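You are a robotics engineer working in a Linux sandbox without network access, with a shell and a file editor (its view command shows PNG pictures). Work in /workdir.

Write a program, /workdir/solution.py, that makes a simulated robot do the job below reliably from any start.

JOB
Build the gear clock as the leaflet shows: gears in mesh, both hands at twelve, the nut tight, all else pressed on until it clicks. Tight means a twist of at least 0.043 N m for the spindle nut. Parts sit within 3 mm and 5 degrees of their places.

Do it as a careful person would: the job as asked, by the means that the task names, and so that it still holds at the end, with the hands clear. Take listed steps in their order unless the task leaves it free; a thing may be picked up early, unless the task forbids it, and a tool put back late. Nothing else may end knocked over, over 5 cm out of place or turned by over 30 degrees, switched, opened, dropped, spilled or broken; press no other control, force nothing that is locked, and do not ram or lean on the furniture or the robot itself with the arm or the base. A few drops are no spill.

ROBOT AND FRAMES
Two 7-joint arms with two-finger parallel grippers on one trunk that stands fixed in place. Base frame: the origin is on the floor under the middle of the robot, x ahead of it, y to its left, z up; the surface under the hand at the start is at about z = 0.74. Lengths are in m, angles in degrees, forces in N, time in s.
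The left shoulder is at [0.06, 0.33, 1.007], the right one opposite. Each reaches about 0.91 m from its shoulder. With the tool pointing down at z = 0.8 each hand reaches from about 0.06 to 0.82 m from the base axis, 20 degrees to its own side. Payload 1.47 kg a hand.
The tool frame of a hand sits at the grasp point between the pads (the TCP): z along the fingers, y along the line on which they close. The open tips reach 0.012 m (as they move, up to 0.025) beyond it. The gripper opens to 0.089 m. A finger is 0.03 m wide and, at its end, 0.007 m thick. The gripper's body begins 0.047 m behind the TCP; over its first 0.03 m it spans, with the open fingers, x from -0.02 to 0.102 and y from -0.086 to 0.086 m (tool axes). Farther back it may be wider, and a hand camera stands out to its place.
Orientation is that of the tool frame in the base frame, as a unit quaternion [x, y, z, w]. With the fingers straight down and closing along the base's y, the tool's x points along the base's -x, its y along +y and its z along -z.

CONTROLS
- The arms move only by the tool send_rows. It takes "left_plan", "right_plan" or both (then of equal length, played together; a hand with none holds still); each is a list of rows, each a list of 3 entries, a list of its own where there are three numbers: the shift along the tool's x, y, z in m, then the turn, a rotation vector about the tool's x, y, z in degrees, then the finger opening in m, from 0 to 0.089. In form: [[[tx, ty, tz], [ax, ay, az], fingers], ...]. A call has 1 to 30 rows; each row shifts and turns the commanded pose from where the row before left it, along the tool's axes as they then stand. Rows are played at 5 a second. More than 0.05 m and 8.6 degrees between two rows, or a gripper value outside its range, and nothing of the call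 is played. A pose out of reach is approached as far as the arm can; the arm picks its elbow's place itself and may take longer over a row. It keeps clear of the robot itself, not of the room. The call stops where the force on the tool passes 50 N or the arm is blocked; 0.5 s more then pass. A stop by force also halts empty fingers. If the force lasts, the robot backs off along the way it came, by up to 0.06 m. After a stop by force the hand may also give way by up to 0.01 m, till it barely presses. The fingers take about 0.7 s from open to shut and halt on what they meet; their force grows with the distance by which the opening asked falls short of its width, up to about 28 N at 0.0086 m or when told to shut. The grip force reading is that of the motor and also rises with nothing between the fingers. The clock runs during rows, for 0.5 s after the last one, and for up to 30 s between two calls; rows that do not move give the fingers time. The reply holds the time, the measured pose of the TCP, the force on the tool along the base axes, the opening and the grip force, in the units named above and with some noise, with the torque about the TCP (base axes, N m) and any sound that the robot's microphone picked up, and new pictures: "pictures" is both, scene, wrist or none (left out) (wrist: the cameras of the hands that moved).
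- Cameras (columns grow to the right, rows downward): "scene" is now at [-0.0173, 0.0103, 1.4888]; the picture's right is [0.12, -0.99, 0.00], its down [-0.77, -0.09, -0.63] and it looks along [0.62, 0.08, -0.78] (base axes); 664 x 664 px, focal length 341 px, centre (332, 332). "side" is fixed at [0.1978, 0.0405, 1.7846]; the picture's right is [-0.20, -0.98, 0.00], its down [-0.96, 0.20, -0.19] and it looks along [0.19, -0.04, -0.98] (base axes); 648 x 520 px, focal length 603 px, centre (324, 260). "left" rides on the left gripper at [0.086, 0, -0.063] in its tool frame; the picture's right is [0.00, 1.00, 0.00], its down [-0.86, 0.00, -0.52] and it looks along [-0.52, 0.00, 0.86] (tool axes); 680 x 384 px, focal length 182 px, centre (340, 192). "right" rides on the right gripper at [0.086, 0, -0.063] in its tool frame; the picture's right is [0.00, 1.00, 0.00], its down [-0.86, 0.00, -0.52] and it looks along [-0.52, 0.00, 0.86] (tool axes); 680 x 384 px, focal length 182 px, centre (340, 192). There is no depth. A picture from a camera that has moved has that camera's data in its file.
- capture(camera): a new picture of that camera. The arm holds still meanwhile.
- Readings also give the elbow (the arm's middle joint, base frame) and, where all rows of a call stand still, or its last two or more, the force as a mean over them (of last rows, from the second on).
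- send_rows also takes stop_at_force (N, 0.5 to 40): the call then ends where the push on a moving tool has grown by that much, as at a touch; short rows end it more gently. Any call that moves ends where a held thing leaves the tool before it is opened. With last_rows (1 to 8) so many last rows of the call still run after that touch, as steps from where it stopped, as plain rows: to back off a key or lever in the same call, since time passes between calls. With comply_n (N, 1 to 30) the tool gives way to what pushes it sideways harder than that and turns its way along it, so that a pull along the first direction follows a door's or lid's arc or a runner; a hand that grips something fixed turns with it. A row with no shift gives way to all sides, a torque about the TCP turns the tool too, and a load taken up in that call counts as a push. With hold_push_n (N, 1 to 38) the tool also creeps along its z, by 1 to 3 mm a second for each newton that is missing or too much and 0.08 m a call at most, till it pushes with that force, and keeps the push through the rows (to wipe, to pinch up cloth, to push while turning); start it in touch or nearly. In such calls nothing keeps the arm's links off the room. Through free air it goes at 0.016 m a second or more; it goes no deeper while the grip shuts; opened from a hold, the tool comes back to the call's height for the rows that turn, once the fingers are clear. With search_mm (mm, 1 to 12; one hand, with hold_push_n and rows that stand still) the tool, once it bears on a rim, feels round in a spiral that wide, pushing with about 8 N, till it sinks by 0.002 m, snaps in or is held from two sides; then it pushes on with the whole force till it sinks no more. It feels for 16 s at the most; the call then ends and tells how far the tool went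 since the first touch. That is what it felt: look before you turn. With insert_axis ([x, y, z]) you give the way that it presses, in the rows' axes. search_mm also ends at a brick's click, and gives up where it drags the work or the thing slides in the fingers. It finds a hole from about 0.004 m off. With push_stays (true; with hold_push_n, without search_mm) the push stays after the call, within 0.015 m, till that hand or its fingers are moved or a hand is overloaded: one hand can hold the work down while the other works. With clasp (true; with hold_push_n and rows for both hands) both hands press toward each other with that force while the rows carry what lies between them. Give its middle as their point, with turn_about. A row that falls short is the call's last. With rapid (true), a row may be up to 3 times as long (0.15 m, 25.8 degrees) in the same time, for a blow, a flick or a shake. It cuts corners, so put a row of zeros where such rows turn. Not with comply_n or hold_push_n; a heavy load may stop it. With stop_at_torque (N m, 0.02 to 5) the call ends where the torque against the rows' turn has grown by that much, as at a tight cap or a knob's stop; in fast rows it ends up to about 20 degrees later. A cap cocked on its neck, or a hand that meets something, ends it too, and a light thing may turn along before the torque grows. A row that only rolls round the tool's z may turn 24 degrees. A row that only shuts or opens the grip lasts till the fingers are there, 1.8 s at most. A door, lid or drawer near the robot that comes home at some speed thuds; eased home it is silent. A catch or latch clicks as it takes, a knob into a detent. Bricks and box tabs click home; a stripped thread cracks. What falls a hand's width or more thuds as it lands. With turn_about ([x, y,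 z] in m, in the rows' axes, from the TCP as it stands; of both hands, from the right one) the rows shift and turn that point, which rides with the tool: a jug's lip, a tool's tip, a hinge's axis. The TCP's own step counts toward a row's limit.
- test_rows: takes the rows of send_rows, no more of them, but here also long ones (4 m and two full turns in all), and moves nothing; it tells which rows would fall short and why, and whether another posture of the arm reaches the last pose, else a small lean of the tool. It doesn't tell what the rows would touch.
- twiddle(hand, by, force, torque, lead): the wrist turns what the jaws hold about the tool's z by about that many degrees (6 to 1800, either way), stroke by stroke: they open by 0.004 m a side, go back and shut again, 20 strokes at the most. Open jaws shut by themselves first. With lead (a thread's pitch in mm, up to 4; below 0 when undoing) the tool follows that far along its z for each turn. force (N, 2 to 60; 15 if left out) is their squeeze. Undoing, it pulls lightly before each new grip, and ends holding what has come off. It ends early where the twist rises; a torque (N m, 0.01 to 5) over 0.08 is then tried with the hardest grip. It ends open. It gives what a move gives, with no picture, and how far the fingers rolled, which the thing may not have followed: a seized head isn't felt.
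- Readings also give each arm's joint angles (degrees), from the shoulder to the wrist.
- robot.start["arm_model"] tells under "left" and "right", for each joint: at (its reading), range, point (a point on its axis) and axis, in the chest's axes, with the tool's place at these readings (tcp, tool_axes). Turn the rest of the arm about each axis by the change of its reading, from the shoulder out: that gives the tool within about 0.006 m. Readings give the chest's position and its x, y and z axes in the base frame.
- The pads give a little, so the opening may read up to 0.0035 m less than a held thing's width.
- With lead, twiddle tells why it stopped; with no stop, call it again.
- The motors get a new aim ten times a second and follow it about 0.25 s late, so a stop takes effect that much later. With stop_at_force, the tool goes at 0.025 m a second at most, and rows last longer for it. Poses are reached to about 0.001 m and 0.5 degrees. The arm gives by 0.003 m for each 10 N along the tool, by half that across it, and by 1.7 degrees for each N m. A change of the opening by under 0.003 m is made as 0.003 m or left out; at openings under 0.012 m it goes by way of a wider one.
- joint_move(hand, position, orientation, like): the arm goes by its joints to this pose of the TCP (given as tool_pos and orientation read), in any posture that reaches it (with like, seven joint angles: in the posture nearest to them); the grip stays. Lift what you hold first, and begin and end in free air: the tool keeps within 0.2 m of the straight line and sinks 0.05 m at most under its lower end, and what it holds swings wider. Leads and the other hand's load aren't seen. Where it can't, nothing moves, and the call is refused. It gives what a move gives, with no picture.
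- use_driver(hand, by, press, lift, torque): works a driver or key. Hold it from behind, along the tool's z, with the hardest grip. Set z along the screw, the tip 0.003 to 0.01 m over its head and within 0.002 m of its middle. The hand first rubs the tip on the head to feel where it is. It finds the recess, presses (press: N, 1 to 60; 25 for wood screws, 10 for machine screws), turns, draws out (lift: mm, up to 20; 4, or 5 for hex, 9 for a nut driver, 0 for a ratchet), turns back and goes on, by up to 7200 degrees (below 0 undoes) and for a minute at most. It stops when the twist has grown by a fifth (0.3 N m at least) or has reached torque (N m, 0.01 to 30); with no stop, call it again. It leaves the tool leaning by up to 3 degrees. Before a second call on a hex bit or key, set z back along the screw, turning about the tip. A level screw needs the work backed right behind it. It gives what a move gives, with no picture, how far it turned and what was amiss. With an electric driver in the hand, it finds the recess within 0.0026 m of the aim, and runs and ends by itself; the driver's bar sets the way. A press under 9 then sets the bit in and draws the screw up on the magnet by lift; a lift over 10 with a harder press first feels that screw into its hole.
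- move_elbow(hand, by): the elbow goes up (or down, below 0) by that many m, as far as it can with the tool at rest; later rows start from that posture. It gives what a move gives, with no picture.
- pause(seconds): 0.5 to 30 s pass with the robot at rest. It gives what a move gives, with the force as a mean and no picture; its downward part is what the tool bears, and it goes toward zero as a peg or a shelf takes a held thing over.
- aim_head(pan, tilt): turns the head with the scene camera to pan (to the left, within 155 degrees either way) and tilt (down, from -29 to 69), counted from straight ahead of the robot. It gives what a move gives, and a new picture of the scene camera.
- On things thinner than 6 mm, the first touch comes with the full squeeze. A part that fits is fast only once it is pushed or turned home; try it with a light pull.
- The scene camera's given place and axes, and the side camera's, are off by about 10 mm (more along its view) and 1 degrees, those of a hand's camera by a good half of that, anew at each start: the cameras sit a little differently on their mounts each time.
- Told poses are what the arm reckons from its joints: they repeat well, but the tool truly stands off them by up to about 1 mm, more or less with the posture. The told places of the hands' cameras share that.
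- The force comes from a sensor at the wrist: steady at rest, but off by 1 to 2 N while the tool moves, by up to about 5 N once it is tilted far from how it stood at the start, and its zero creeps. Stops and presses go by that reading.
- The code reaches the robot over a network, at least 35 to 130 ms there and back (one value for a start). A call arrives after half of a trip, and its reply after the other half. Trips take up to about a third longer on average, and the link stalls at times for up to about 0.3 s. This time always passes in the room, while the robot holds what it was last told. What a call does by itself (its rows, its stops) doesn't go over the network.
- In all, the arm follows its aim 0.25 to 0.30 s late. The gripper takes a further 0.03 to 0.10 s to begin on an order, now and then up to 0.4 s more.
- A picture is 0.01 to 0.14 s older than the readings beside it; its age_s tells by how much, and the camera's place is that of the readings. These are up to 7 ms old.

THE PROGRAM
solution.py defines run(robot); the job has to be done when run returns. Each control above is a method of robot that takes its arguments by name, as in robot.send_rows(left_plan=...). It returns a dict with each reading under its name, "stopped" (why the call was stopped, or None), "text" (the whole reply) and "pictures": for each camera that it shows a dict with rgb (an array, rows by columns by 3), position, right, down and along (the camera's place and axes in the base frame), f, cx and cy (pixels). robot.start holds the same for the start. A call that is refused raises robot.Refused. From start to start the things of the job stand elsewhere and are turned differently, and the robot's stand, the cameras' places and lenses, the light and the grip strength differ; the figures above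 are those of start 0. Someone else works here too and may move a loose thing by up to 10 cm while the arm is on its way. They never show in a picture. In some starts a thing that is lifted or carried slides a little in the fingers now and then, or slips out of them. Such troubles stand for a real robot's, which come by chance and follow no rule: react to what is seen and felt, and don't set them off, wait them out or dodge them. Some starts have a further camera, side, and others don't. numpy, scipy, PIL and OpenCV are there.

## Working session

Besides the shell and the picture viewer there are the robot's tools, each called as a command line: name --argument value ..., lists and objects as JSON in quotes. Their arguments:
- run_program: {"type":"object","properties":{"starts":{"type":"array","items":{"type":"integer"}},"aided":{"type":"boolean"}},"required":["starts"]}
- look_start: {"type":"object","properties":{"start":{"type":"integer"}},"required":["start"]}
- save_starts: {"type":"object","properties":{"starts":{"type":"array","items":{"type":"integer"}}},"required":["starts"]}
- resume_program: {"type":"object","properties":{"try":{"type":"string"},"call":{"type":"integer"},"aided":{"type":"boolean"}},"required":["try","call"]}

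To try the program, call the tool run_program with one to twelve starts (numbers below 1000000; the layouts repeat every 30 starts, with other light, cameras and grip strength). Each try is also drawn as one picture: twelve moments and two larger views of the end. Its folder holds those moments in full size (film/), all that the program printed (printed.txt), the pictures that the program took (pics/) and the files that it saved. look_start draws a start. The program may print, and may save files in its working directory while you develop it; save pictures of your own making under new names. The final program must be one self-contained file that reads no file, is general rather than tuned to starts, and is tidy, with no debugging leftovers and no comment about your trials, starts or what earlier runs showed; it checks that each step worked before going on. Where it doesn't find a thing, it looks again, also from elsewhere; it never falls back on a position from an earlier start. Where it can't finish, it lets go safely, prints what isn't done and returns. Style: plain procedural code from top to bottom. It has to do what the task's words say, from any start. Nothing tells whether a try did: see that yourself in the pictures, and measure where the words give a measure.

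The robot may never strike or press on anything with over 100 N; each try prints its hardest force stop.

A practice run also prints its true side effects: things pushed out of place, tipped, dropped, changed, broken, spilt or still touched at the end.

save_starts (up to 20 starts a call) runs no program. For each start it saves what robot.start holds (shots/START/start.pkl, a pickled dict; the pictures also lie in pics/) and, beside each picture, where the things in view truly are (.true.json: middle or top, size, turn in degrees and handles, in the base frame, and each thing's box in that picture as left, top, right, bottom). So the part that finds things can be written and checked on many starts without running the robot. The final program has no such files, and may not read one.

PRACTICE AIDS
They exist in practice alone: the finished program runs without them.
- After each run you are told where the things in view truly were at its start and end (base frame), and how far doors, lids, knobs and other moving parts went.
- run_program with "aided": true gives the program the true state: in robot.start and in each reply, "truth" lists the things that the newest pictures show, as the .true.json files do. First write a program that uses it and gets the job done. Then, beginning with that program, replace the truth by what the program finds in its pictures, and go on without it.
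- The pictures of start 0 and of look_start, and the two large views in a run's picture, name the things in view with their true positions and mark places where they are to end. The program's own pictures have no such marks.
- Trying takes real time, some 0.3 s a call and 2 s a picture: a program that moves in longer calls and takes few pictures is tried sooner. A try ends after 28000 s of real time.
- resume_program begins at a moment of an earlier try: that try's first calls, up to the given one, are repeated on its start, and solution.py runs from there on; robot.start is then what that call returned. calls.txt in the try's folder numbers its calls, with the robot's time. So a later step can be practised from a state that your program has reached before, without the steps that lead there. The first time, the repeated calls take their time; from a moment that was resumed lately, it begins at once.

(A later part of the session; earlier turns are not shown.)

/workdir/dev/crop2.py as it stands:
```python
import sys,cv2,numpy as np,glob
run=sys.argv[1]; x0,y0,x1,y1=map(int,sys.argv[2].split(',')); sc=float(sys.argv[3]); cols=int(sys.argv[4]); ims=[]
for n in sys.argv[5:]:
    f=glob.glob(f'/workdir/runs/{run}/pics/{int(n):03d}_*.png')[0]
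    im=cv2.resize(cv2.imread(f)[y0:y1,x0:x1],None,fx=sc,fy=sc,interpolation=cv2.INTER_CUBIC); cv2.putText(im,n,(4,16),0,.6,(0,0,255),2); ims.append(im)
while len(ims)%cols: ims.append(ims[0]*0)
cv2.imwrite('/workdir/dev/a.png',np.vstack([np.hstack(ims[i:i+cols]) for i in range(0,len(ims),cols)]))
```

```bash
cd /workdir && ls runs/058_start107/pics | grep png | tr '\n' ' '; grep capture runs/058_start107/calls.txt | awk '{printf "%s:%s ", $1, $2}'; cat src/70_fetch.py | sed -n 1,400p
```

```text
000_left.png 000_right.png 000_scene.png 000_side.png 015_right.png 018_right.png 020_right.png 022_right.png 025_right.png 027_right.png 034_right.png 041_left.png 044_left.png 046_left.png 048_left.png 051_left.png 053_left.png 059_left.png 062_left.png 064_left.png 078_left.png 086_left.png 099_left.png 1008_right.png 102_left.png 1048_right.png 1094_right.png 1111_right.png 1115_right.png 1119_right.png 1138_right.png 1150_right.png 1154_right.png 115_left.png 1192_right.png 1228_right.png 1256_right.png 1274_right.png 1279_right.png 127_left.png 1283_right.png 1301_right.png 1314_right.png 1318_right.png 1353_right.png 1389_right.png 1429_right.png 1446_right.png 1450_right.png 1455_right.png 1463_right.png 1479_right.png 1497_right.png 1501_right.png 1505_right.png 1518_right.png 1535_right.png 1553_right.png 1566_right.png 1577_right.png 1609_right.png 161_left.png 1644_right.png 1653_right.png 1657_right.png 1673_right.png 1690_right.png 169_left.png 1708_right.png 171_left.png 1720_right.png 1730_right.png 1770_right.png 1809_right.png 184_left.png 195_left.png 204_left.png 206_left.png 218_left.png 226_left.png 234_left.png 236_left.png 248_left.png 254_left.png 266_left.png 268_left.png 280_left.png 291_left.png 298_left.png 300_left.png 312_left.png 323_left.png 337_left.png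 339_left.png 351_left.png 362_left.png 380_left.png 386_right.png 388_right.png 404_right.png 408_right.png 412_right.png 416_right.png 421_right.png 429_left.png 435_right.png 438_right.png 451_right.png 460_right.png 492_right.png 524_right.png 532_right.png 536_right.png 553_right.png 572_right.png 584_right.png 592_right.png 628_right.png 659_right.png 689_right.png 693_right.png 697_right.png 714_right.png 731_right.png 749_right.png 762_right.png 766_right.png 795_right.png 831_right.png 879_right.png 897_right.png 909_right.png 913_right.png 926_right.png 934_right.png 969_right.png 12:19.9 14:22.4 16:24.7 18:26.6 20:29.0 22:31.4 27:41.7 33:50.9 35:53.3 37:55.7 39:57.6 41:60.0 43:62.4 48:72.2 50:74.1 52:75.6 63:95.1 70:106.0 81:122.1 83:123.9 94:144.5 104:158.7 134:205.3 141:217.2 143:218.5 154:239.3 164:253.4 172:266.1 174:267.7 185:287.0 192:298.3 199:310.4 201:312.1 212:334.0 218:340.9 229:355.0 231:356.8 242:380.6 252:391.8 259:402.7 261:404.4 272:426.4 282:436.9 296:454.4 298:456.1 309:477.9 319:488.8 337:509.7 342:516.2 344:518.7 359:543.8 363:551.3 367:555.8 371:560.9 375:567.6 383:579.8 389:588.7 392:594.3 404:618.5 413:628.6 444:664.7 475:699.8 482:710.9 486:718.0 502:751.3 520:789.8 532:810.1 540:818.2 575:864.1 605:905.6 634:947.8 638:951.8 642:957.4 658:991.2 674:1024.3 692:1061.2 704:1082.1 708:1086.2 737:1126.5 772:1172.8 819:1241.9 836:1276.7 848:1299.8 852:1306.0 864:1326.5 872:1334.7 907:1381.4 945:1430.8 984:1482.0 1029:1548.6 1046:1585.0 1050:1589.1 1054:1595.1 1072:1632.1 1084:1653.0 1088:1657.1 1126:1706.7 1161:1753.1 1189:1797.2 1206:1833.0 1211:1838.5 1215:1844.6 1233:1881.1 1245:1901.3 1249:1905.5 1284:1952.2 1319:1998.5 1359:2058.0 1376:2093.6 1380:2098.0 1384:2104.2 1392:2115.2 1408:2146.3 1426:2184.5 1430:2188.7 1434:2194.7 1447:2214.2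 1463:2245.0 1481:2284.8 1494:2306.3 1505:2318.1 1536:2353.4 1571:2393.8 1580:2406.3 1584:2413.3 1600:2447.3 1616:2481.0 1634:2517.0 1646:2537.7 1656:2549.6 1695:2599.4 1734:2648.6 

# Handling a part

FINGERS = np.array([[x, side * y, 0] for x in (-15, -8, 0, 8, 15) for y in (0, 4, 8) for side in (-1, 1)], float)
FINGER_SIDES = np.array([[0, side, 0] for side in (-1, 1) * 15])


def finger_prints(point, yaws, opening, shift=0.0):
    """Points under the open fingers, for each of the yaws, with a point so far from their middle."""
    prints = FINGERS + FINGER_SIDES * opening / 2 - [shift, 0, 0]
    return placed(prints, np.c_[np.tile(point[:3], (len(yaws), 1)), yaws])


def turn_missing(job, step, yaw):
    """How far a part at this yaw has to turn: a hand to twelve, a gear into mesh with the gear before it."""
    if step.part.period == 360:
        return wrapped(job.plaque[3] + 90 - yaw)
    mate = step.mate
    if mate is None:
        return 0 * yaw
    way = bearing(step.spot - mate.spot)
    meshed = way + 180 + ((way - mate.yaw) / mate.part.period + 0.5) * step.part.period
    return wrapped(job.plaque[3] + meshed - yaw, step.part.period)


def off_flats(part, turn):
    """By how much the fingers miss the flats of a hand's eight-sided hub when it is turned so far against them."""
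    return wrapped(turn - 22.5, 45) * (part.period == 360)


def tips_over(sight, yaw, shift):
    """Tells if a fallen part that is gripped in this way comes nearer to upright when the hand leans over."""
    return (shift == EDGE) & ((abs(wrapped(yaw - sight.pose[3])) < 20) | (sight.part.period == 0))


def obstacles(job, sight):
    """Points around a part that would stop or catch the fingers, and how sure that is for each."""
    view, pose = sight.view, sight.pose
    grid = level_grid(pose + [0, 0, 3, 0], 44, 2).reshape(-1, 3)
    ground = ground_at(job.plaque, grid)
    sure = 1.0 * (ground > pose[2] + 5)
    for step in job.steps:
        sure[apart(grid, seat_of(job, step)) < (step.part.width / 2 if step.done else 3)] = 1
    beyond = apart(grid, pose) - apart(sight.part.outline[:, 1:], STILL).max()
    pixels = project(view, grid)
    low = (beyond > 2) & (np.maximum(ground, pose[2]) < job.plaque[2] - 7) & in_picture(view, pixels)
    if (low & (beyond < 9)).any():
        tones = tone_of(sample(cv2.blur(view["rgb"], (3, 3)), pixels))
        unlike = tone_gap(tones, np.median(tones[low & (beyond < 9)], 0))
        sure[low] = np.clip(np.maximum(10 * unlike - 1.5, 6 * busy(view, grid) - 3.6), 0, 1)[low]
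    return grid, sure


def crowding(job, sight, yaws, shift, opening):
    """For each yaw, how much stands where the fingers come down on a part or close."""
    points, sure = obstacles(job, sight)
    local = (points - sight.pose[:3]) @ spin(yaws) + [shift, 0, 0]
    depth = ([15, opening / 2 + 9] - abs(local[..., :2])).min(-1)
    return np.sqrt(np.clip(depth / 5 + 0.5, 0, 1) @ sure)


def grip_costs(job, arm, step, sight, yaws, shift, opening):
    """How ill each yaw suits the room around a part and what the part needs next."""
    part, pose = sight.part, sight.pose
    cost = busy(sight.view, finger_prints(pose + [0, 0, 3, 0], yaws, opening, shift)).mean(1)
    cost += 0.4 * crowding(job, sight, yaws, shift, opening) + 0.002 * abs(yaws - easy_yaw(arm, pose))
    if sight.slope.any():
        return cost - 4 * np.sign(shift) * spin(yaws)[:, :2, 0] @ sight.slope
    if part.lean:
        unturned = abs(wrapped(pose[3] + yaws - yaws[:, None] - yaws.mean())).min(1)
        cost += (0.01 * abs(wrapped(yaws - pose[3], 90)) + 0.003 * unturned) * bool(part.period)
        return cost + 0.05 * bool(shift) - 0.4 * tips_over(sight, yaws, shift)
    if part.period == 360:
        later = yaws + turn_missing(job, step, pose[3])
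        cost += 0.02 * abs(later[:, None] - yaw_choices(arm, seat_of(job, step))[4:-4]).min(1)
        cost += 0.1 * abs(off_flats(part, pose[3] - yaws))
    return cost + 0.6 * bool(shift)


def choose_grip(job, step, sight, failed):
    """The best grip on a part that is unlike the failed ones. Its shift moves the part toward the fingers' edge."""
    awkward = failed or sight.part.lean or sight.slope.any() or step.name in job.upset
    arms = [arm for arm in job.arms if arm is job.arm or failed and reaches(job, arm, sight.pose)]
    grips = []
    for arm, shift, slack in product(arms, (0, EDGE, -EDGE), (12, 7)) if awkward else [(job.arm, 0, 12)]:
        yaws, opening = yaw_choices(arm, sight.pose), sight.part.width + slack
        cost = grip_costs(job, arm, step, sight, yaws, shift, opening) + 0.2 * (arm is not job.arm) - 0.03 * slack
        for old in failed[-3:]:
            moved = apart(shift * spin(yaws)[..., 0], old.shift * spin(old.yaw)[:, 0]) + abs(opening - old.opening)
            cost += np.exp(-(wrapped(yaws - old.yaw, 180) / 25) ** 2 - (moved / 12) ** 2)
        grips.append(SimpleNamespace(cost=cost.min(), arm=arm, yaw=yaws[cost.argmin()], shift=shift, opening=opening))
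    g = min(grips, key=lambda grip: grip.cost); log("  choice", g.cost, g.arm.name, g.yaw, g.shift, g.opening, "crowding", crowding(job, sight, np.array([g.yaw]), g.shift, g.opening))  #dev
    return min(grips, key=lambda grip: grip.cost)


def in_hand(arm, hold):
    """The poses that a part has for given holds, which are poses relative to the hand."""
    yaw = yaw_of(arm.axes)
    return np.concatenate([arm.at + hold[..., :3] @ spin(yaw).T, yaw + hold[..., 3:]], -1)


def fit_hold(view, arm, part):
    """How the held part sits between the fingers in a picture. Only petals let it sit off their middle."""
    view = brightened(view)
    swing, sideways = part.period / 2 * (part.fit == "mesh"), 2 * part.petals
    changes = np.array(list(product(np.arange(-8, 8.1, 0.5), np.arange(-sideways, sideways + 0.1, 0.5), [0],
                                    np.arange(-swing, swing + 1, 2))))
    scores = edge_scores(view, part.outline, in_hand(arm, arm.held + changes), 0.7)
    rough = arm.held + changes[np.argmax(scores - abs(changes) @ [0.02, 0.01, 0, 0.002])]
    hold, _ = fit_outline(lambda trial: [(view, in_hand(arm, trial))], part.outline, rough,
                          [1.5, 0.3 + sideways / 2, 0.01, 0.01 + swing / 4], [3, 2.5, 2, 1.5], swell=0.7)
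    log("  held", hold, "change", hold - arm.held, "score", edge_scores(view, part.outline, in_hand(arm, hold)))  #dev
    return hold


def tool_for(arm, point, yaw):
    """Where the TCP is when the held part's foot is at a point."""
    return point[:3] - spin(yaw) @ arm.held[:3]


def holds(arm, part):
    return abs(arm.gap - part.width) < (0.45 * part.width if part.lean else 3)


def release(job, arm):
    set_fingers(arm, arm.gap + 7)
    arm.held = None
    rise(job, arm)


def grasp(job, arm, sight, grip, leeway):
    """Feels for the ground beside a part, grips the part and lifts it, even if the fingers end on something that is
    higher by up to a leeway. Returns how much higher that was."""
    part, pose, aside = sight.part, sight.pose, -grip.shift * spin(grip.yaw)[:, 0]
    arm.opening = grip.opening
    if not travel(job, arm, pose[:3] + aside, grip.yaw):
        return np.inf
    zero = arm.force[2]
    touched = (lower(arm, pose[2] + 25 + TIP, 4, 4)
               or lower(arm, job.plaque[2] - TABLE_DEPTH + part.ledge + TIP - 5, 3, 1.5))
    felt = tips_level(arm)
    higher = felt - part.ledge - pose[2]
    log("  felt", higher, "yaw", grip.yaw, "shift", grip.shift)  #dev
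    if not touched or higher > leeway:
        rise(job, arm)
        return higher
    ground = pose[2] + higher * (higher < 3)
    middle = at_level(sight.view, pose[:3] + part.height / 2 * UP, ground + part.height / 2)
    arm.source = with_height(middle, ground)
    go(arm, with_height(middle + aside, max(ground + part.tips, felt + 1) + TIP))
    set_fingers(arm, 0)
    yaw = yaw_of(arm.axes)
    along, _, below = spin(-yaw) @ (arm.source - arm.at)
    arm.held = np.array([along, GRIP_SHIFT, below, pose[3] - yaw - off_flats(part, pose[3] - yaw)])
    log("  grip", arm.gap, arm.held, arm.source)  #dev
    by_gear = apart(spot_of(job.plaque, arm.at), AXLES).min() < 25
    alone = holds(arm, part) and not (by_gear and arm.gap > part.size + 1)
    if alone:
        glide(arm, arm.aim + 6 * UP, step=3, rest=3)
        log("  lift pull", zero - arm.force[2])  #dev
    if not alone or not holds(arm, part) or zero - arm.force[2] > 2.2:
        release(job, arm)
    rise(job, arm)
    return higher


def push_plaque(job, arm, pose):
    """Pushes the plaque by its edge away from a part that lies against it."""
    spot = spot_of(job.plaque, pose)
    outward = np.sign(spot) * (abs(spot) - BOARD == past_edge(job.plaque, pose))
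    rim = np.where(outward, outward * BOARD, spot - 40 * np.sign(spot))
    start, end = (on_plaque(job.plaque, rim + way * outward, TIP - 6) for way in (19, -14))
    yaws = yaw_choices(arm, start)
    arm.opening = 0
    log("PUSH plaque", spot, start, end)  #dev
    if travel(job, arm, start, yaws[abs(wrapped(yaws - bearing(end - start) + 90, 180)).argmin()]):
        if not lower(arm, start[2], 3, 2):
            glide(arm, end, step=4, stop_at_force=15)
            log("  pushed", arm.at - end, arm.force)  #dev
            glide(arm, start)
    refind_plaque(job, arm)


def drag_clear(job, arm, sight):
    """Rests the shut fingers on a part that is hemmed in and drags it toward the most room.

    Returns where it is if it has rolled along.
    """
    paths = sight.pose[:3] + spin(np.arange(0, 360, 10))[:, None, :, 0] * np.arange(10, 41, 10)[:, None]
    room = np.min([apart(paths, seat_of(job, step)) - step.part.radius * step.done for step in job.steps], 0)
    end = paths[(np.minimum(room, 30) - 0.3 * np.maximum(past_edge(job.plaque, paths), 0)).sum(1).argmax(), -1]
    yaws = yaw_choices(arm, sight.pose)
    cost = crowding(job, sight, yaws, 0, 0) + 0.002 * abs(wrapped(yaws - bearing(end - sight.pose[:3]), 180))
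    arm.opening = 0
    log("DRAG", sight.pose, end)  #dev
    if travel(job, arm, sight.pose, yaws[cost.argmin()]) and lower(arm, sight.pose[2] + TIP + 3, 2, 2):
        log("  top", tips_level(arm) - sight.pose[2])  #dev
        glide(arm, with_height(end, arm.aim[2]), step=5, rest=0, hold_push_n=3)
        log("  dragged", arm.at - end, arm.force)  #dev
        arm.aim, arm.aim_axes = arm.at, arm.axes
    rise(job, arm)
    return (sight.pose[:3] + end) / 2


def put_down(job, arm, spot, yaw):
    """Sets the held part down at a free spot, with the hand as near to a yaw as it gets."""
    log("PUT DOWN", spot, yaw)  #dev
    yaws = yaw_choices(arm, spot)
    yaw = yaws[abs(wrapped(yaws - yaw)).argmin()]
    goal = tool_for(arm, spot, yaw)
    travel(job, arm, goal, yaw)
    if not lower(arm, goal[2] + 10, 4, 3):
        lower(arm, goal[2] - 10, 3)
    release(job, arm)


def lean_yaw(job, arm):
    """The yaw at which the hand leans over sideways to its forearm, away from the leaflet."""
    way = on_plaque(job.plaque, DIAL)[:2] - arm.shoulder
    return arm.side * np.clip(arm.side * bearing(way) + 125, 75, 110)


def dial_spots(job):
    return [on_plaque(job.plaque, DIAL + 40 * spin(angle)[:2, 0], DIAL_HEIGHT) for angle in (45, 135, 225, 315)]


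def dial_spot(job, arm):
    """A free point of the dial on an arm's side."""
    return max(dial_spots(job), key=lambda spot: spot @ spin(115 * arm.side)[:, 0])


def rest_spot(job, arm):
    """A new and roomy place for the held part: where the arm has taken a large one from, or else on the dial."""
    places = [(radius, spot) for radius, spot in arm.vacated if apart(spot, arm.source) > 30]
    return max(places, key=lambda entry: entry[0], default=(0, dial_spot(job, arm)))[1]


def tip_over(job, arm, part, spot):
    """Leans the hand over a spot, so that the part at the edge of its fingers comes down on its next face."""
    yaw = lean_yaw(job, arm)
    axes = facing(yaw) @ turned([0, part.lean, 0])
    middle = DOWN @ (arm.held[:3] + part.height / 2 * UP)
    travel(job, arm, spot - axes @ middle, yaw)
    glide(arm, arm.aim, axes, turn_step=5, rest=2)
    log("TIP OVER", spot, yaw, arm.at - arm.aim, turn_of(axes.T @ arm.axes), arm.joints, arm.elbow)  #dev
    if not lower(arm, spot[2] + 45, 4, 3):
        lower(arm, spot[2] + 15, 3)
    log("   down at", arm.at - spot, arm.gap)  #dev
    release(job, arm)
    go(arm, arm.aim, yaw)


def set_aside(job, arm, sight, grip):
    """Sets a fallen or badly gripped part down, tipped toward upright or turned so that it can be. Returns where."""
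    if tips_over(sight, grip.yaw, grip.shift):
        spot = dial_spot(job, arm)
        tip_over(job, arm, sight.part, spot)
    else:
        spot = rest_spot(job, arm)
        put_down(job, arm, spot, yaw_choices(arm, spot).mean() - arm.held[3] if sight.part.period == 180 else grip.yaw)
    return spot


def hand_over(job, arm, step, sight):
    """Leaves the held part where the other arm reaches it."""
    spot = free_spot(sight.view, arm.source, step.part,
                     lambda grid: np.all([reaches(job, one, grid, REACH - 15) for one in job.arms], 0))
    if spot is None:
        spots = dial_spots(job) + [spot for one in job.arms for _, spot in one.vacated]
        spot = min(spots, key=lambda point: max(stretch(one, point) for one in job.arms))
    put_down(job, arm, spot, yaw_of(arm.axes))
    return spot
```

```bash
cd /workdir/dev && python3 crop2.py 058_start107 220,100,460,300 1.6 4 435 438 451 460 492 524 532 536 553 572 584 592 628 659 689 693
```

```text
(no output)
```

View /workdir/dev/a.png

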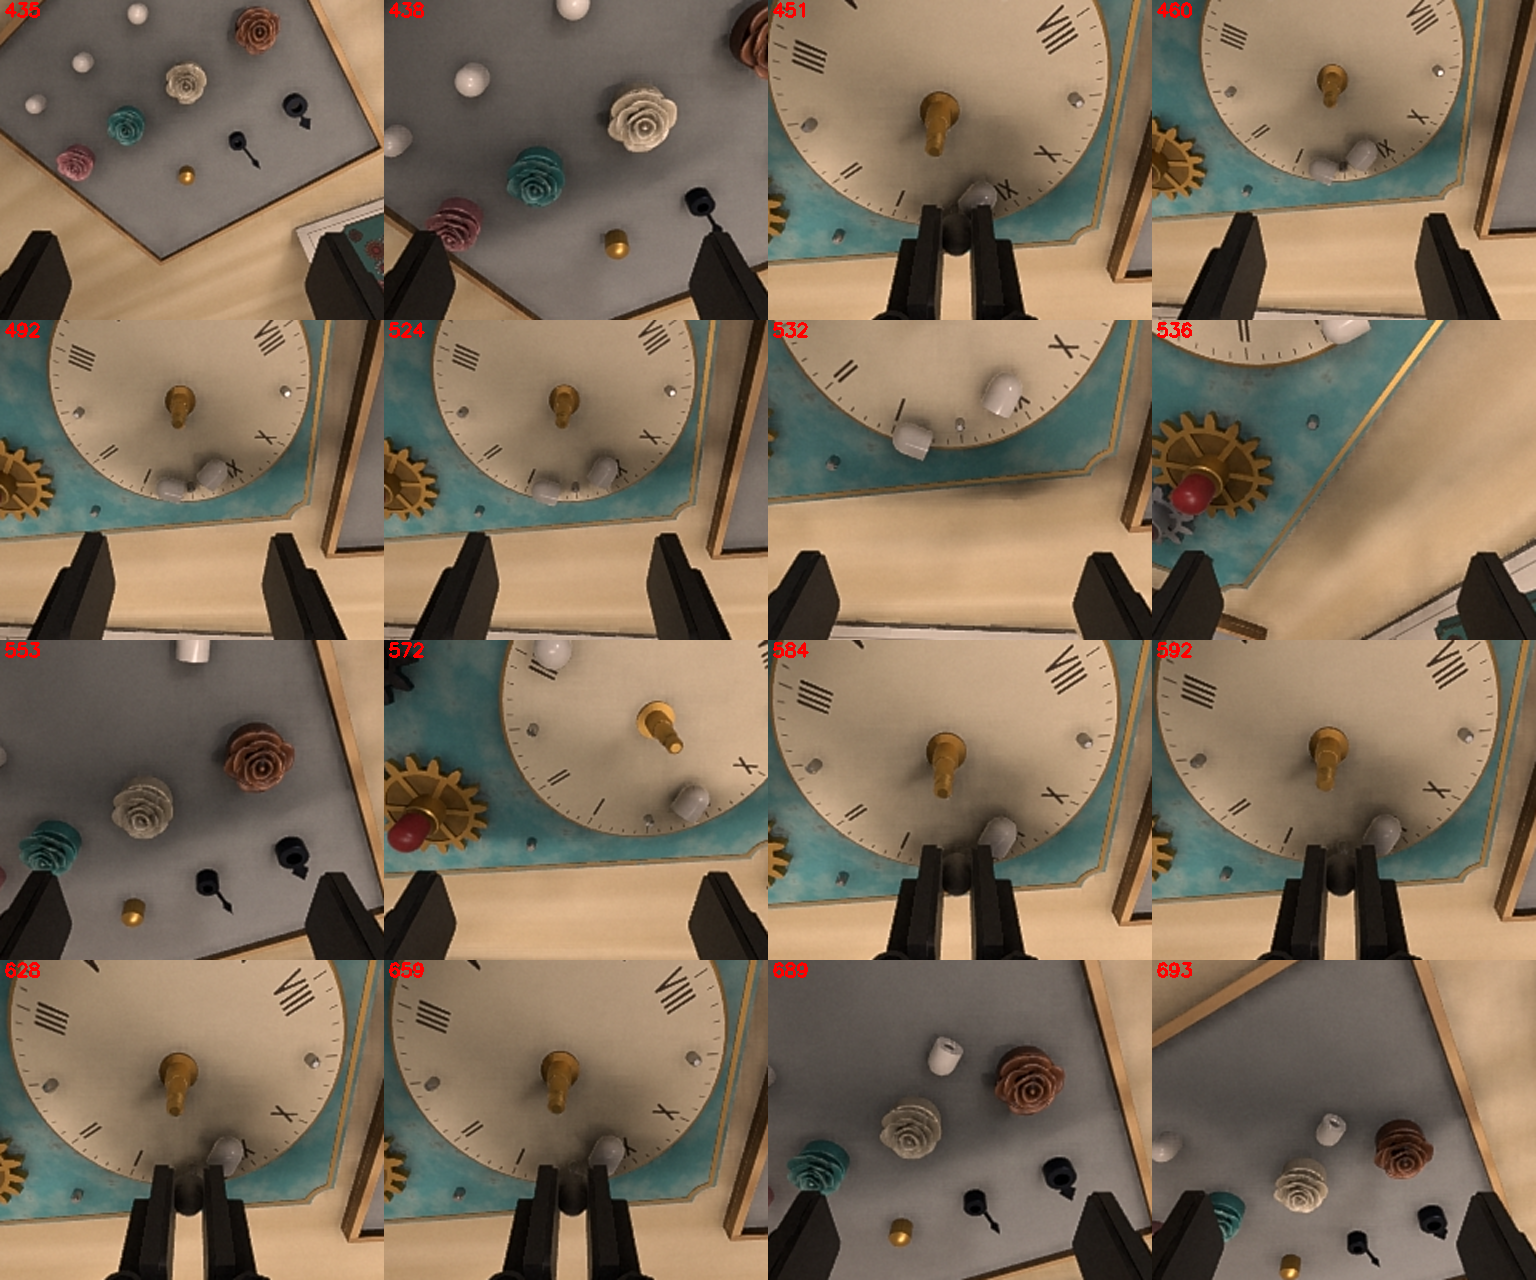

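```bash
cd /workdir/dev && python3 crop2.py 058_start107 140,0,540,330 1.0 4 386 388 404 408 412 416 421 429; sed -n 342,392p ../runs/058_start107/calls.txt | tr '\n' '|'; cat ../src/65_search.py
```

```text
342 516.2 s capture|343 518.6 s send_rows|344 518.7 s capture|345 520.0 s send_rows|346 522.5 s send_rows|347 527.0 s send_rows|348 528.0 s send_rows|349 529.1 s send_rows|350 530.7 s send_rows|351 532.3 s send_rows|352 536.5 s send_rows|353 538.0 s send_rows|354 538.8 s send_rows|355 540.0 s send_rows|356 541.0 s send_rows|357 542.3 s send_rows|358 543.7 s send_rows|359 543.8 s capture|360 547.8 s send_rows|361 549.8 s send_rows|362 551.2 s send_rows|363 551.3 s capture|364 553.2 s send_rows|365 554.4 s send_rows|366 555.8 s send_rows|367 555.8 s capture|368 557.7 s send_rows|369 559.5 s send_rows|370 560.9 s send_rows|371 560.9 s capture|372 564.4 s send_rows|373 566.2 s send_rows|374 567.6 s send_rows|375 567.6 s capture|376 569.2 s send_rows|377 571.0 s send_rows|378 572.8 s send_rows|379 574.6 s send_rows|380 576.6 s send_rows|381 578.4 s send_rows|382 579.8 s send_rows|383 579.8 s capture|384 581.5 s send_rows|385 583.3 s send_rows|386 585.1 s send_rows|387 587.3 s send_rows|388 588.7 s send_rows|389 588.7 s capture|390 592.9 s send_rows|391 594.3 s send_rows|392 594.3 s capture|

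# Searching for a part

VIEWPOINTS = [(0, 270), (0, -270), (0, 60), (0, -60), (-90, 170), (-90, -170), (70, 220), (70, -220),
              (-70, 380), (-70, -380), (70, 390), (70, -390), (-120, 0), (70, 0)]


def seat_of(job, step, height=0.0):
    return on_plaque(job.plaque, step.spot, height)


def can_fit(job, arm, seat):
    return stretch(arm, seat) < REACH or arm is handiest(job, seat)


def arm_for(job, point, seat):
    """The arm that reaches both a part and its seat, else the one that is nearer to the part."""
    arms = [arm for arm in job.arms if can_fit(job, arm, seat) and reaches(job, arm, point)]
    return min(arms, key=lambda arm: (max(stretch(arm, point, seat), REACH - 40), arm is not job.arm),
               default=handiest(job, point))


def loose_parts(job, view, part, centre, half, wary=False):
    fitted = [(seat_of(job, step, step.home + step.part.height / 2), step.part.width / 2 if wary else step.part.radius)
              for step in job.steps if step.done]
    return [seen for seen in spot_parts(view, job.plaque, part, centre, half, fitted, wary)
            if abs(seen.pose[1] - job.centre[1]) < SIDE_ROOM + 30]


def look_closely(job, step, sight):
    """Looks at a part with the fingers over it, following it if it has moved and turning the hand if it shows poorly.

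    Returns the sighting, or None.
    """
    for turn in (0, 40, 80):
        arm = use(job, arm_for(job, sight.pose, seat_of(job, step)))
        arm.opening = step.part.width + 12
        place = within_reach(arm, sight.pose, REACH + 15)
        travel(job, arm, place, arm.side * min(120, abs(easy_yaw(arm, place)) + turn))
        sights = loose_parts(job, look(arm), step.part, place, 110)
        near = [seen for seen in sights if apart(seen.pose, place) < 20]
        if near and near[0].score > step.part.least + 0.1 * (turn < 80):
            return near[0]
        if sights and turn == 40:
            sight = min(sights, key=lambda seen: apart(seen.pose, place))
        log("  look again", turn)  #dev
    return None


def look_down(job, arm, point, ahead):
    """A close picture with the fingers so far beyond a point, as the reach and the leaflet allow."""
    yaws = yaw_choices(arm, point)
    wanted = point[:3] + ahead * spin(yaws)[..., 0]
    places = np.array([within_reach(arm, place, REACH) for place in wanted])
    places[:, :2] = np.clip(places[:, :2], job.centre - SIDE_ROOM, job.centre + [100, SIDE_ROOM])
    best = np.argmin(apart(places, wanted) + 0.2 * abs(yaws - easy_yaw(arm, point)))
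    arm.opening = 89
    travel(job, arm, places[best], yaws[best])
    glide(arm, with_height(arm.aim, job.plaque[2] + 54), step=11, rest=2)
    return look(arm)


def make_hunt(duds, sure):
    """What a search has checked, and its sightings that stayed under the score from which it is sure of a part."""
    return SimpleNamespace(checked=list(duds), sure=sure, doubtful=[])


def examine(job, step, points, hunt):
    """Looks from straight above at points where the part may be, until it is found upright or fallen."""
    for point in points:
        if any(apart(point, other) < 6 for other in hunt.checked):
            continue
        hunt.checked.append(point)
        arm = use(job, arm_for(job, point, seat_of(job, step)))
        sight = identify(look_down(job, arm, point, 80), job.plaque, step.part, point[:3])
        if sight is None or any(apart(sight.pose, seat_of(job, other)) < (other.part.width + step.part.width) / 2 - 4
                                for other in job.steps if other.done):
            continue
        if sight.score > hunt.sure:
            return sight
        hunt.doubtful.append(sight)
        log("   doubtful")  #dev
    return None


def search_near(job, step, point, hunt):
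    """Searches around a point for a part that may have fallen."""
    for ahead in (45, -20):
        view = look_down(job, use(job, arm_for(job, point, seat_of(job, step))), point, ahead)
        sights = loose_parts(job, view, step.part, point, 110, True)
        sights.sort(key=lambda seen: apart(seen.pose, point) - 400 * seen.score)
        sight = examine(job, step, [seen.pose for seen in sights[:4]], hunt)
        if sight is not None:
            return sight
    return None


def search(job, step, wary, hunt):
    """Searches from one viewpoint after another; when wary, also for a fallen part."""
    seat = seat_of(job, step)
    for viewpoint in list(job.viewpoints):
        place = with_height(job.centre + viewpoint, job.plaque[2])
        arm = use(job, handiest(job, place))
        arm.opening = 89
        log("  survey", viewpoint, arm.name, "WARY" * wary)  #dev
        travel(job, arm, within_reach(arm, place, 660), easy_yaw(arm, place), 140)
        sights = [seen for seen in loose_parts(job, look(arm), step.part, arm.at, 150, wary)
                  if all(apart(seen.pose, point) > 6 for point in hunt.checked)][:4]
        if wary:
            sight = examine(job, step, [seen.pose for seen in sights], hunt)
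        else:
            sights.sort(key=lambda seen: not can_fit(job, arm_for(job, seen.pose, seat), seat))
            sight = next(filter(None, (look_closely(job, step, seen) for seen in sights)), None)
        if sight is not None:
            job.viewpoints.sort(key=lambda other: other != viewpoint)
            return sight
    return None


def find_part(job, step, left_at, lost_at, duds):
    """Looks where the part was left or lost, then everywhere, warily first if one of its kind may have fallen,
    and last at what was doubtful. duds: places where what was taken for it could not be picked up.
    """
    hunt = make_hunt(duds, (0.3 - 0.03 * len(duds)) * (step.part.fit != "mesh"))
    wary, lead = step.name in job.upset, left_at if lost_at is None else lost_at
    sight = (left_at is not None and examine(job, step, [left_at], make_hunt(duds, 0))
             or lead is not None and search_near(job, step, lead, hunt)
             or search(job, step, wary, hunt))
    hunt.checked = duds + [seen.pose for seen in hunt.doubtful]
    sight = sight or search(job, step, not wary, hunt)
    hunt.doubtful.sort(key=lambda seen: -seen.score)
    return sight or examine(job, step, [seen.pose for seen in hunt.doubtful], make_hunt(duds, 0))
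```

View /workdir/dev/a.png

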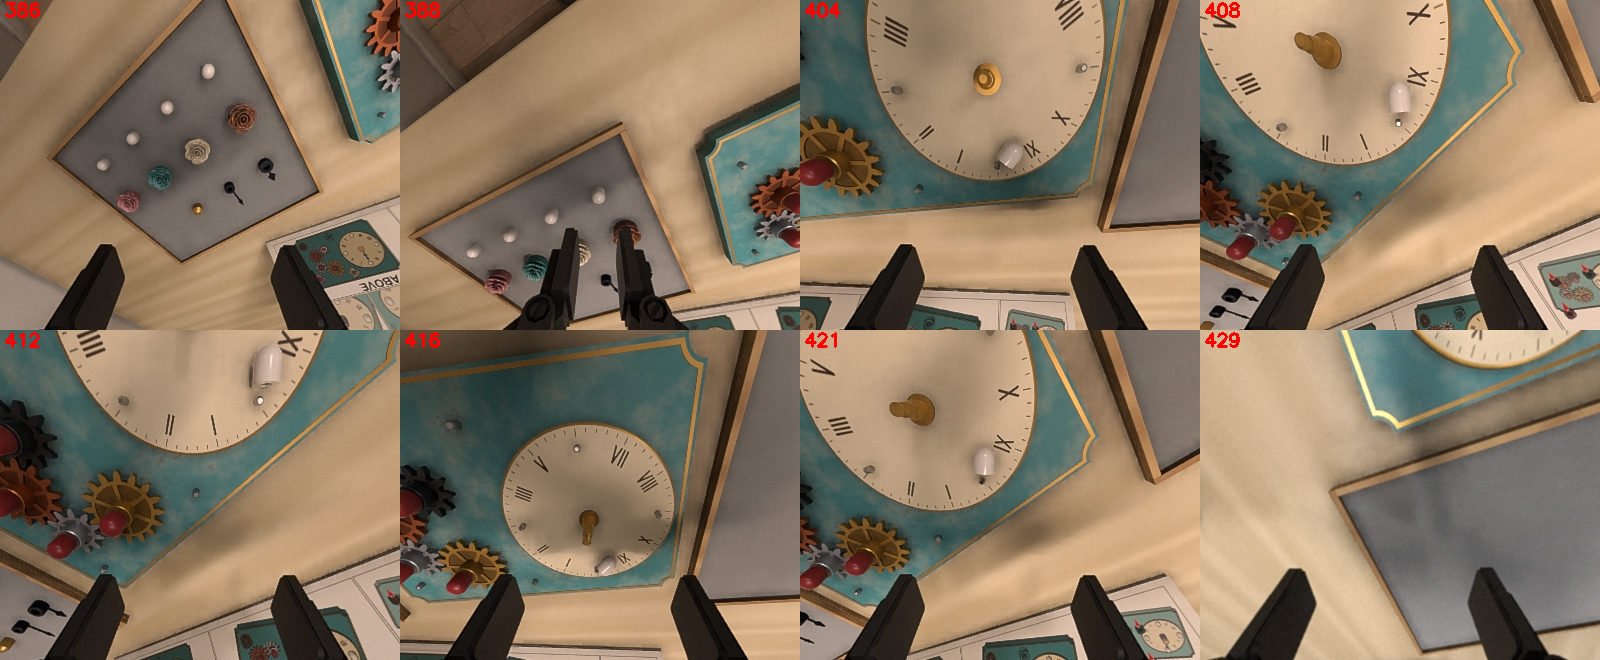

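```bash
cd /workdir && cat src/40_find.py; cat runs/058_start107/pics/408_right.json; ls dev/*.py | tr '\n' ' '
```

```text
# Seeing the parts

def tone_of(colours):
    logs = np.log(colours + 5)
    return np.stack([logs[..., 0] - logs[..., 1], logs[..., 2] - logs[..., 1], logs[..., 1]], -1)


def tone_at(view, points):
    return tone_of(np.median(sample(view["rgb"], project(view, points)), 0))


def tone_gap(a, b):
    return np.linalg.norm((a - b) * [1, 1, 0.22], axis=-1)


def busy(view, points):
    """How strong the edges are at points, from 0 to 1."""
    return np.linalg.norm(sample(view["edges"], project(view, points)), axis=-1)


def at_level(view, point, level):
    """Where the line of sight through a point meets a height."""
    return point + (point - view["eye"]) * ((level - point[..., 2]) / (point[..., 2] - view["eye"][2]))[..., None]


def fit_part(view, part, guess, reach, swing):
    """A part's pose within a reach and a swing of a guess, and how well its outline fits there."""
    swing = min(swing, part.period / 2)
    poses = around(guess, reach, 1.25, np.linspace(-swing, swing, 1 + 2 * int(np.ceil(swing / 4))))
    pose = poses[edge_scores(view, part.outline, poses, 0.7).argmax()]
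    pose, _ = fit_outline(lambda trial: [(view, trial)], part.outline, pose, [2, 2, 0.01, 5], [1.5, 1.2, 1.2])
    return pose, edge_scores(view, part.outline, pose)


def peaks_of(scores, least, count):
    """The indices of the highest local peaks in a map."""
    rows, columns = np.nonzero((scores == cv2.dilate(scores, np.ones((7, 7)))) & (scores > least))
    order = np.argsort(-scores[rows, columns])[:count]
    return rows[order], columns[order]


def lumps(view, part, centre, half):
    """Points at the height of a centre where something of about a part's size and colour stands out."""
    grid = level_grid(centre, half + 36, 2)
    pixels = project(view, grid)
    colours = sample(view["rgb"], pixels)
    tones = tone_of(colours)
    contrast = np.linalg.norm(tones - tone_of(cv2.medianBlur(colours.astype(np.uint8), 41) + 0.0), axis=-1)
    alike = np.exp(-(tone_gap(tones - view["white"], part.tone) / 0.3) ** 2)
    stuff = alike * np.clip(np.maximum(contrast / 0.3, 2 * busy(view, grid) - 0.6), 0, 1) * in_picture(view, pixels)
    span = apart(level_grid(STILL, 36, 2), STILL)
    core, halo = span < part.radius, (span > part.radius + 3) & (span < part.radius + 9)
    pattern = core / core.sum() - halo / halo.sum()
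    scores = cv2.matchTemplate(stuff.astype(np.float32), pattern.astype(np.float32), cv2.TM_CCORR)
    return grid[18:-18, 18:-18][peaks_of(scores, max(0.1, 0.3 * scores.max()), 10)]


def rounds(view, plaque, part, centre, half):
    """Points at the height of a centre where a round outline of a part's size shows, even on ground of its colour."""
    grid = level_grid(centre, half, 2)
    pixels = project(view, grid)
    gap = tone_gap(tone_of(sample(cv2.blur(view["rgb"], (5, 5)), pixels)) - view["white"], part.tone)
    scores = edge_scores(view, part.outline[::2], standing_at(view, plaque, part, grid), 1.2) - 0.6 * gap
    return grid[peaks_of((scores * in_picture(view, pixels)).astype(np.float32), 0.05, 6)]


def past_edge(plaque, points):
    return (abs(spot_of(plaque, points)) - BOARD).max(-1)


def ground_at(plaque, points):
    """The height of what lies under points: the dial, the plaque or else a tray."""
    on_dial = apart(spot_of(plaque, points), DIAL) < 59
    return plaque[2] + np.where(past_edge(plaque, points) < 0, DIAL_HEIGHT * on_dial, -TRAY_DEPTH)


def standing_at(view, plaque, part, points):
    """The poses of a part whose middle is seen at points."""
    ground = ground_at(plaque, at_level(view, points, plaque[2] + 5))
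    return np.concatenate([at_level(view, points, ground + part.height / 2)[..., :2],
                           np.stack([ground, 0 * ground], -1)], -1)


def petal_score(view, part, pose):
    """How well a picture agrees with a fallen rose, whose foot is plain and whose petals are full of edges."""
    if not part.period:
        return 0.2 - busy(view, placed(circles([9], part.height), pose)).mean()
    foot, petals = (np.array([(x, y, 25) for y in range(-7, 8)]) for x in (6.5, -3))
    return busy(view, placed(petals, pose)).mean() - busy(view, placed(foot, pose)).mean() - 0.3


def sighting(view, part, guess, reach):
    """A part's best pose near a guess, with a score for how well shape, colour and a clear surround agree with it."""
    pose, score = fit_part(view, part, guess, reach, 180)
    tone = tone_at(view, placed(part.face, pose))
    surround, _, _ = drawn(view, ring(part.radius + 4, [(0, 0), (0, 0.8 * part.height)], 48), pose)
    crowded = np.mean(busy(view, placed(surround, pose)) > 0.5)
    if "CANDS" in globals(): CANDS.append((part, pose, score, tone - view["white"], crowded))  #dev
    score -= 0.6 * tone_gap(tone - view["white"], part.tone) + 0.8 * max(0, crowded - 0.25)
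    if part.lean:
        score += 0.04 + part.petals * 0.5 * petal_score(view, part, pose)
    return SimpleNamespace(view=view, part=part, pose=pose, score=score, tone=tone - view["white"], slope=STILL[:2])


def leaning_gear(view, part, guess):
    """A sighting of a gear that may lean on something, found by the top of its hub.

    Its pose is that of an upright gear with the hub at the same place, and its slope points uphill.
    """
    bright, lift = brightened(view), np.r_[part.height * UP, 0]
    grid = level_grid(at_level(view, guess[:3] + part.height / 2 * UP, guess[2] + part.height), 16, 0.7)
    hubs = edge_scores(bright, HUB_TOP, np.pad(grid, ((0, 0), (0, 0), (0, 1))), 0.8).astype(np.float32)
    tilts = [tilt for tilt in level_grid(STILL, 42, 7)[..., :2].reshape(-1, 2) if np.hypot(*tilt) < 45]
    best, start = -1, np.r_[guess + lift, 0, 0]
    for top in grid[peaks_of(hubs, 0, 3)]:
        for centre in (at_level(view, top, top[2] + extra) for extra in (-6, 0, 6, 12, 18, 24)):
            poses = around(np.r_[centre, 0], 0, 1, np.arange(6) * part.period / 6)
            for tilt in tilts:
                scores = edge_scores(tilted(bright, centre, tilt), part.outline, poses - lift, 1)
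                if scores.max() > best:
                    best, start = scores.max(), np.r_[poses[scores.argmax()], tilt]
    values, _ = fit_outline(lambda trial: [(tilted(bright, trial[:3], trial[4:]), trial[:4] - lift)], part.outline,
                            start, [2, 2, 3, 5, 5, 5], [2.5, 2, 1.5, 1.2, 1.2])
    sight = sighting(tilted(view, values[:3], values[4:]), part, values[:4] - lift, 0)
    axis = turned([*values[4:], 0]) @ UP
    sight.view, sight.slope = view, -axis[:2] * (axis[2] < 0.99)
    sight.pose[:2] += 4 * sight.slope
    sight.pose[2] += 6 * np.hypot(*sight.slope)
    log("   leaning", values, sight.score)  #dev
    return sight


def outdone(sight):
    """Tells if a part of another kind fits better where one was sighted."""
    part, gap = sight.part, tone_gap(sight.tone, sight.part.tone)
    others = [other for other in PARTS.values() if other.radius > 0.7 * part.radius and any(other.tone != part.tone)]
    rivals = [other for other in others
              if tone_gap(other.tone, part.tone) < 0.45 or tone_gap(other.tone, sight.tone) < gap]
    return any(sighting(sight.view, other, sight.pose, 1.25).score > sight.score for other in rivals)


def spot_parts(view, plaque, part, centre, half, fitted, wary):
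    """Sightings of the loose parts of a kind near a centre; when wary, also of what might be a fallen one.

    fitted: middles and radii of the parts on the plaque.
    """
    centre = with_height(centre, plaque[2] - TRAY_DEPTH + part.height / 2)
    points = list(lumps(view, part, centre, half))
    if wary and part.fallen:
        points += list(rounds(view, plaque, part, centre, half))
    sights = []
    for point in points:
        if any(apart(at_level(view, middle, point[2]), point) < radius + 3 for middle, radius in fitted):
            continue
        guess = standing_at(view, plaque, part, point)
        if wary and part.fit == "mesh":
            sight = leaning_gear(view, part, guess)
        else:
            sight = max((sighting(view, posture, guess + [0, 0, 0, yaw], 5) for posture, yaw in postures(part, wary)),
                        key=lambda seen: seen.score)
        if sight.score > (0.05 if wary else part.least) and not outdone(sight):
            sights.append(sight)
            log("   spotted", sight.pose, sight.score, sight.part.lean)  #dev
        elif sight.score > 0.6 * part.least: log("   rejected", sight.pose, sight.score)  #dev
    return sorted(sights, key=lambda seen: -seen.score)


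def postures(part, wary):
    """The ways that a part may rest, each with the yaw around which to try it."""
    fallen = [(posture, yaw) for posture in part.fallen for yaw in ((0, 180) if posture.period else (0,))]
    return [(part, 0)] + fallen * wary


def knob_score(sight, tone):
    """How cleanly a knob's outline parts its tone from all else, and if it is on its head, how dark its bore is."""
    view, part, on_head = sight.view, sight.part, sight.part.lean and not sight.part.period
    unlike = np.linalg.norm((tone_of(view["rgb"]) - tone) * [1, 1, 0.1], axis=-1).astype(np.float32)
    poses = around(sight.pose, 1.5, 0.375, np.arange(-12, 13, 6) if part.period else (0,))
    _, pixels, normals = drawn(view, part.outline[:40] if on_head else part.outline, poses)
    normals = normals * np.sign(((pixels - pixels.mean(1, keepdims=True)) * normals).sum(-1, keepdims=True))
    inside, outside, beyond = (sample(unlike, pixels + step * normals) for step in (-1.2, 1.2, 3.6))
    score = 2 * ((outside - inside) / (np.max([inside, outside, beyond], 0) + 0.03)).mean(-1).max()
    if on_head:
        rim, bore = (tone_at(view, placed(circles([radius], part.height), sight.pose)) for radius in (4.8, 1.2))
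        score += 1.5 * np.clip((rim - bore).sum() - 0.3, -0.3, 0.3)
    return score


def weak_sides(view, sight):
    """How well the two worst of its four sides fit a sighting's outline."""
    outline = sight.part.outline
    sides = [outline[outline[:, 0] @ way > 0.69] for way in spin(np.arange(0, 360, 90))[..., 0]]
    return sum(sorted(edge_scores(view, side, sight.pose) for side in sides)[:2])


def identify(view, plaque, part, point):
    """How a part rests at a point, from a close picture from above. None if it isn't there."""
    guess = standing_at(view, plaque, part, point + part.height / 2 * UP)
    if part.fit == "mesh":
        sight = leaning_gear(view, part, guess)
        return sight if sight.score > part.least and not outdone(sight) else None
    sights = [sighting(view, posture, guess + [0, 0, extra, yaw], 7.5)
              for posture, yaw in postures(part, True) for extra in (-6, 0, 5)]
    sight = max(sights, key=lambda seen: seen.score)
    if sight.score < 0.75 * part.least:
        log("   identify none", sight.pose, sight.score)  #dev
        return None
    trust = 0.3 if outdone(sight) else 1
    if part.fallen and not part.petals:
        tone = tone_at(view, placed(face_of(part.width, 0.7 * part.height, (0.25, 0.35)), sight.pose))
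        sight = max(sights, key=lambda seen: seen.score + knob_score(seen, tone))
    log("   identify", sight.pose, sight.score, sight.part.lean, np.array([s.score + (knob_score(s, tone) if part.fallen and not part.petals else 0) for s in sights]).reshape(-1, 3).max(1))  #dev
    sight.score = trust * (sight.score + 0.5 * weak_sides(brightened(view), sight) - 0.25)
    log("   closed", sight.score)  #dev
    sight.pose[2] = guess[2]
    return sight


def free_spot(view, pose, part, allowed):
    """The roomiest allowed point of the surface that a part stands on, or None."""
    grid = level_grid(pose, 200, 2)
    bare = ((busy(view, grid) < 0.4) & in_picture(view, project(view, grid))).astype(np.uint8)
    bare = cv2.erode(bare, np.ones((3, 3)), borderValue=0)
    _, labels = cv2.connectedComponents(bare, connectivity=4)
    beside = labels[(apart(grid, pose) < part.radius + 16) & (labels > 0)]
    if not len(beside):
        return None
    room = 2 * cv2.distanceTransform(bare, cv2.DIST_L2, 5) * (labels == np.bincount(beside).argmax()) * allowed(grid)
    return grid[np.unravel_index(room.argmax(), room.shape)] if room.max() > part.radius + 6 else None
{"position": [0.5635, 0.0432, 0.8754], "right": [0.7189, 0.6951, 0.003], "down": [0.5935, -0.6162, 0.5176], "along": [0.3616, -0.3703, -0.8556], "f": 181.9, "cx": 340.0, "cy": 192.0, "age_s": 0.015}dev/b1.py dev/b2.py dev/b3.py dev/b4.py dev/b5.py dev/b6.py dev/b7.py dev/b_mesh.py dev/b_nut.py dev/b_pearl.py dev/b_pop.py dev/b_rose.py dev/ba.py dev/ba_view.py dev/base.py dev/chk.py dev/core.py dev/crop.py dev/crop2.py dev/data.py dev/dbt.py dev/drop_pics.py dev/drops.py dev/e1.py dev/e2.py dev/e3.py dev/e4.py dev/e5.py dev/e6.py dev/e7.py dev/e70.py dev/e71.py dev/e72.py dev/e8.py dev/e90.py dev/e91.py dev/e94.py dev/e95.py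 dev/e96.py dev/e97.py dev/ed.py dev/elb.py dev/ends.py dev/final_052.py dev/final_058.py dev/fitgeo.py dev/fitgeo2.py dev/good_037.py dev/good_040.py dev/good_046.py dev/held.py dev/lab.py dev/leaf.py dev/log.py dev/meshes.py dev/mont.py dev/mot.py dev/p1.py dev/p2.py dev/p3.py dev/p4.py dev/p5.py dev/pecks.py dev/pics.py dev/pink.py dev/pops.py dev/res.py dev/rosey.py dev/slides.py dev/steps.py dev/sum.py dev/t1.py dev/t10.py dev/t11.py dev/t12.py dev/t2.py dev/t20.py dev/t21.py dev/t22.py dev/t3.py dev/t30.py dev/t31.py dev/t32.py dev/t33.py dev/t34.py dev/t35.py dev/t36.py dev/t37.py dev/t38.py dev/t39.py dev/t4.py dev/t40.py dev/t41.py dev/t42.py dev/t43.py dev/t44.py dev/t5.py dev/t50.py dev/t51.py dev/t52.py dev/t6.py dev/t60.py dev/t61.py dev/t62.py dev/t7.py dev/t70.py dev/t71.py dev/t72.py dev/t73.py dev/t8.py dev/t9.py dev/t90.py dev/t91.py dev/t92.py dev/t93.py dev/top.py dev/tri.py dev/truth.py dev/vis.py dev/x_pearl.py dev/x_res.py dev/x_six.py dev/x_tort.py dev/x_tortc.py dev/x_tortg.py dev/x_torth.py dev/x_tortm.py dev/x_torto.py dev/zoom.py 
```

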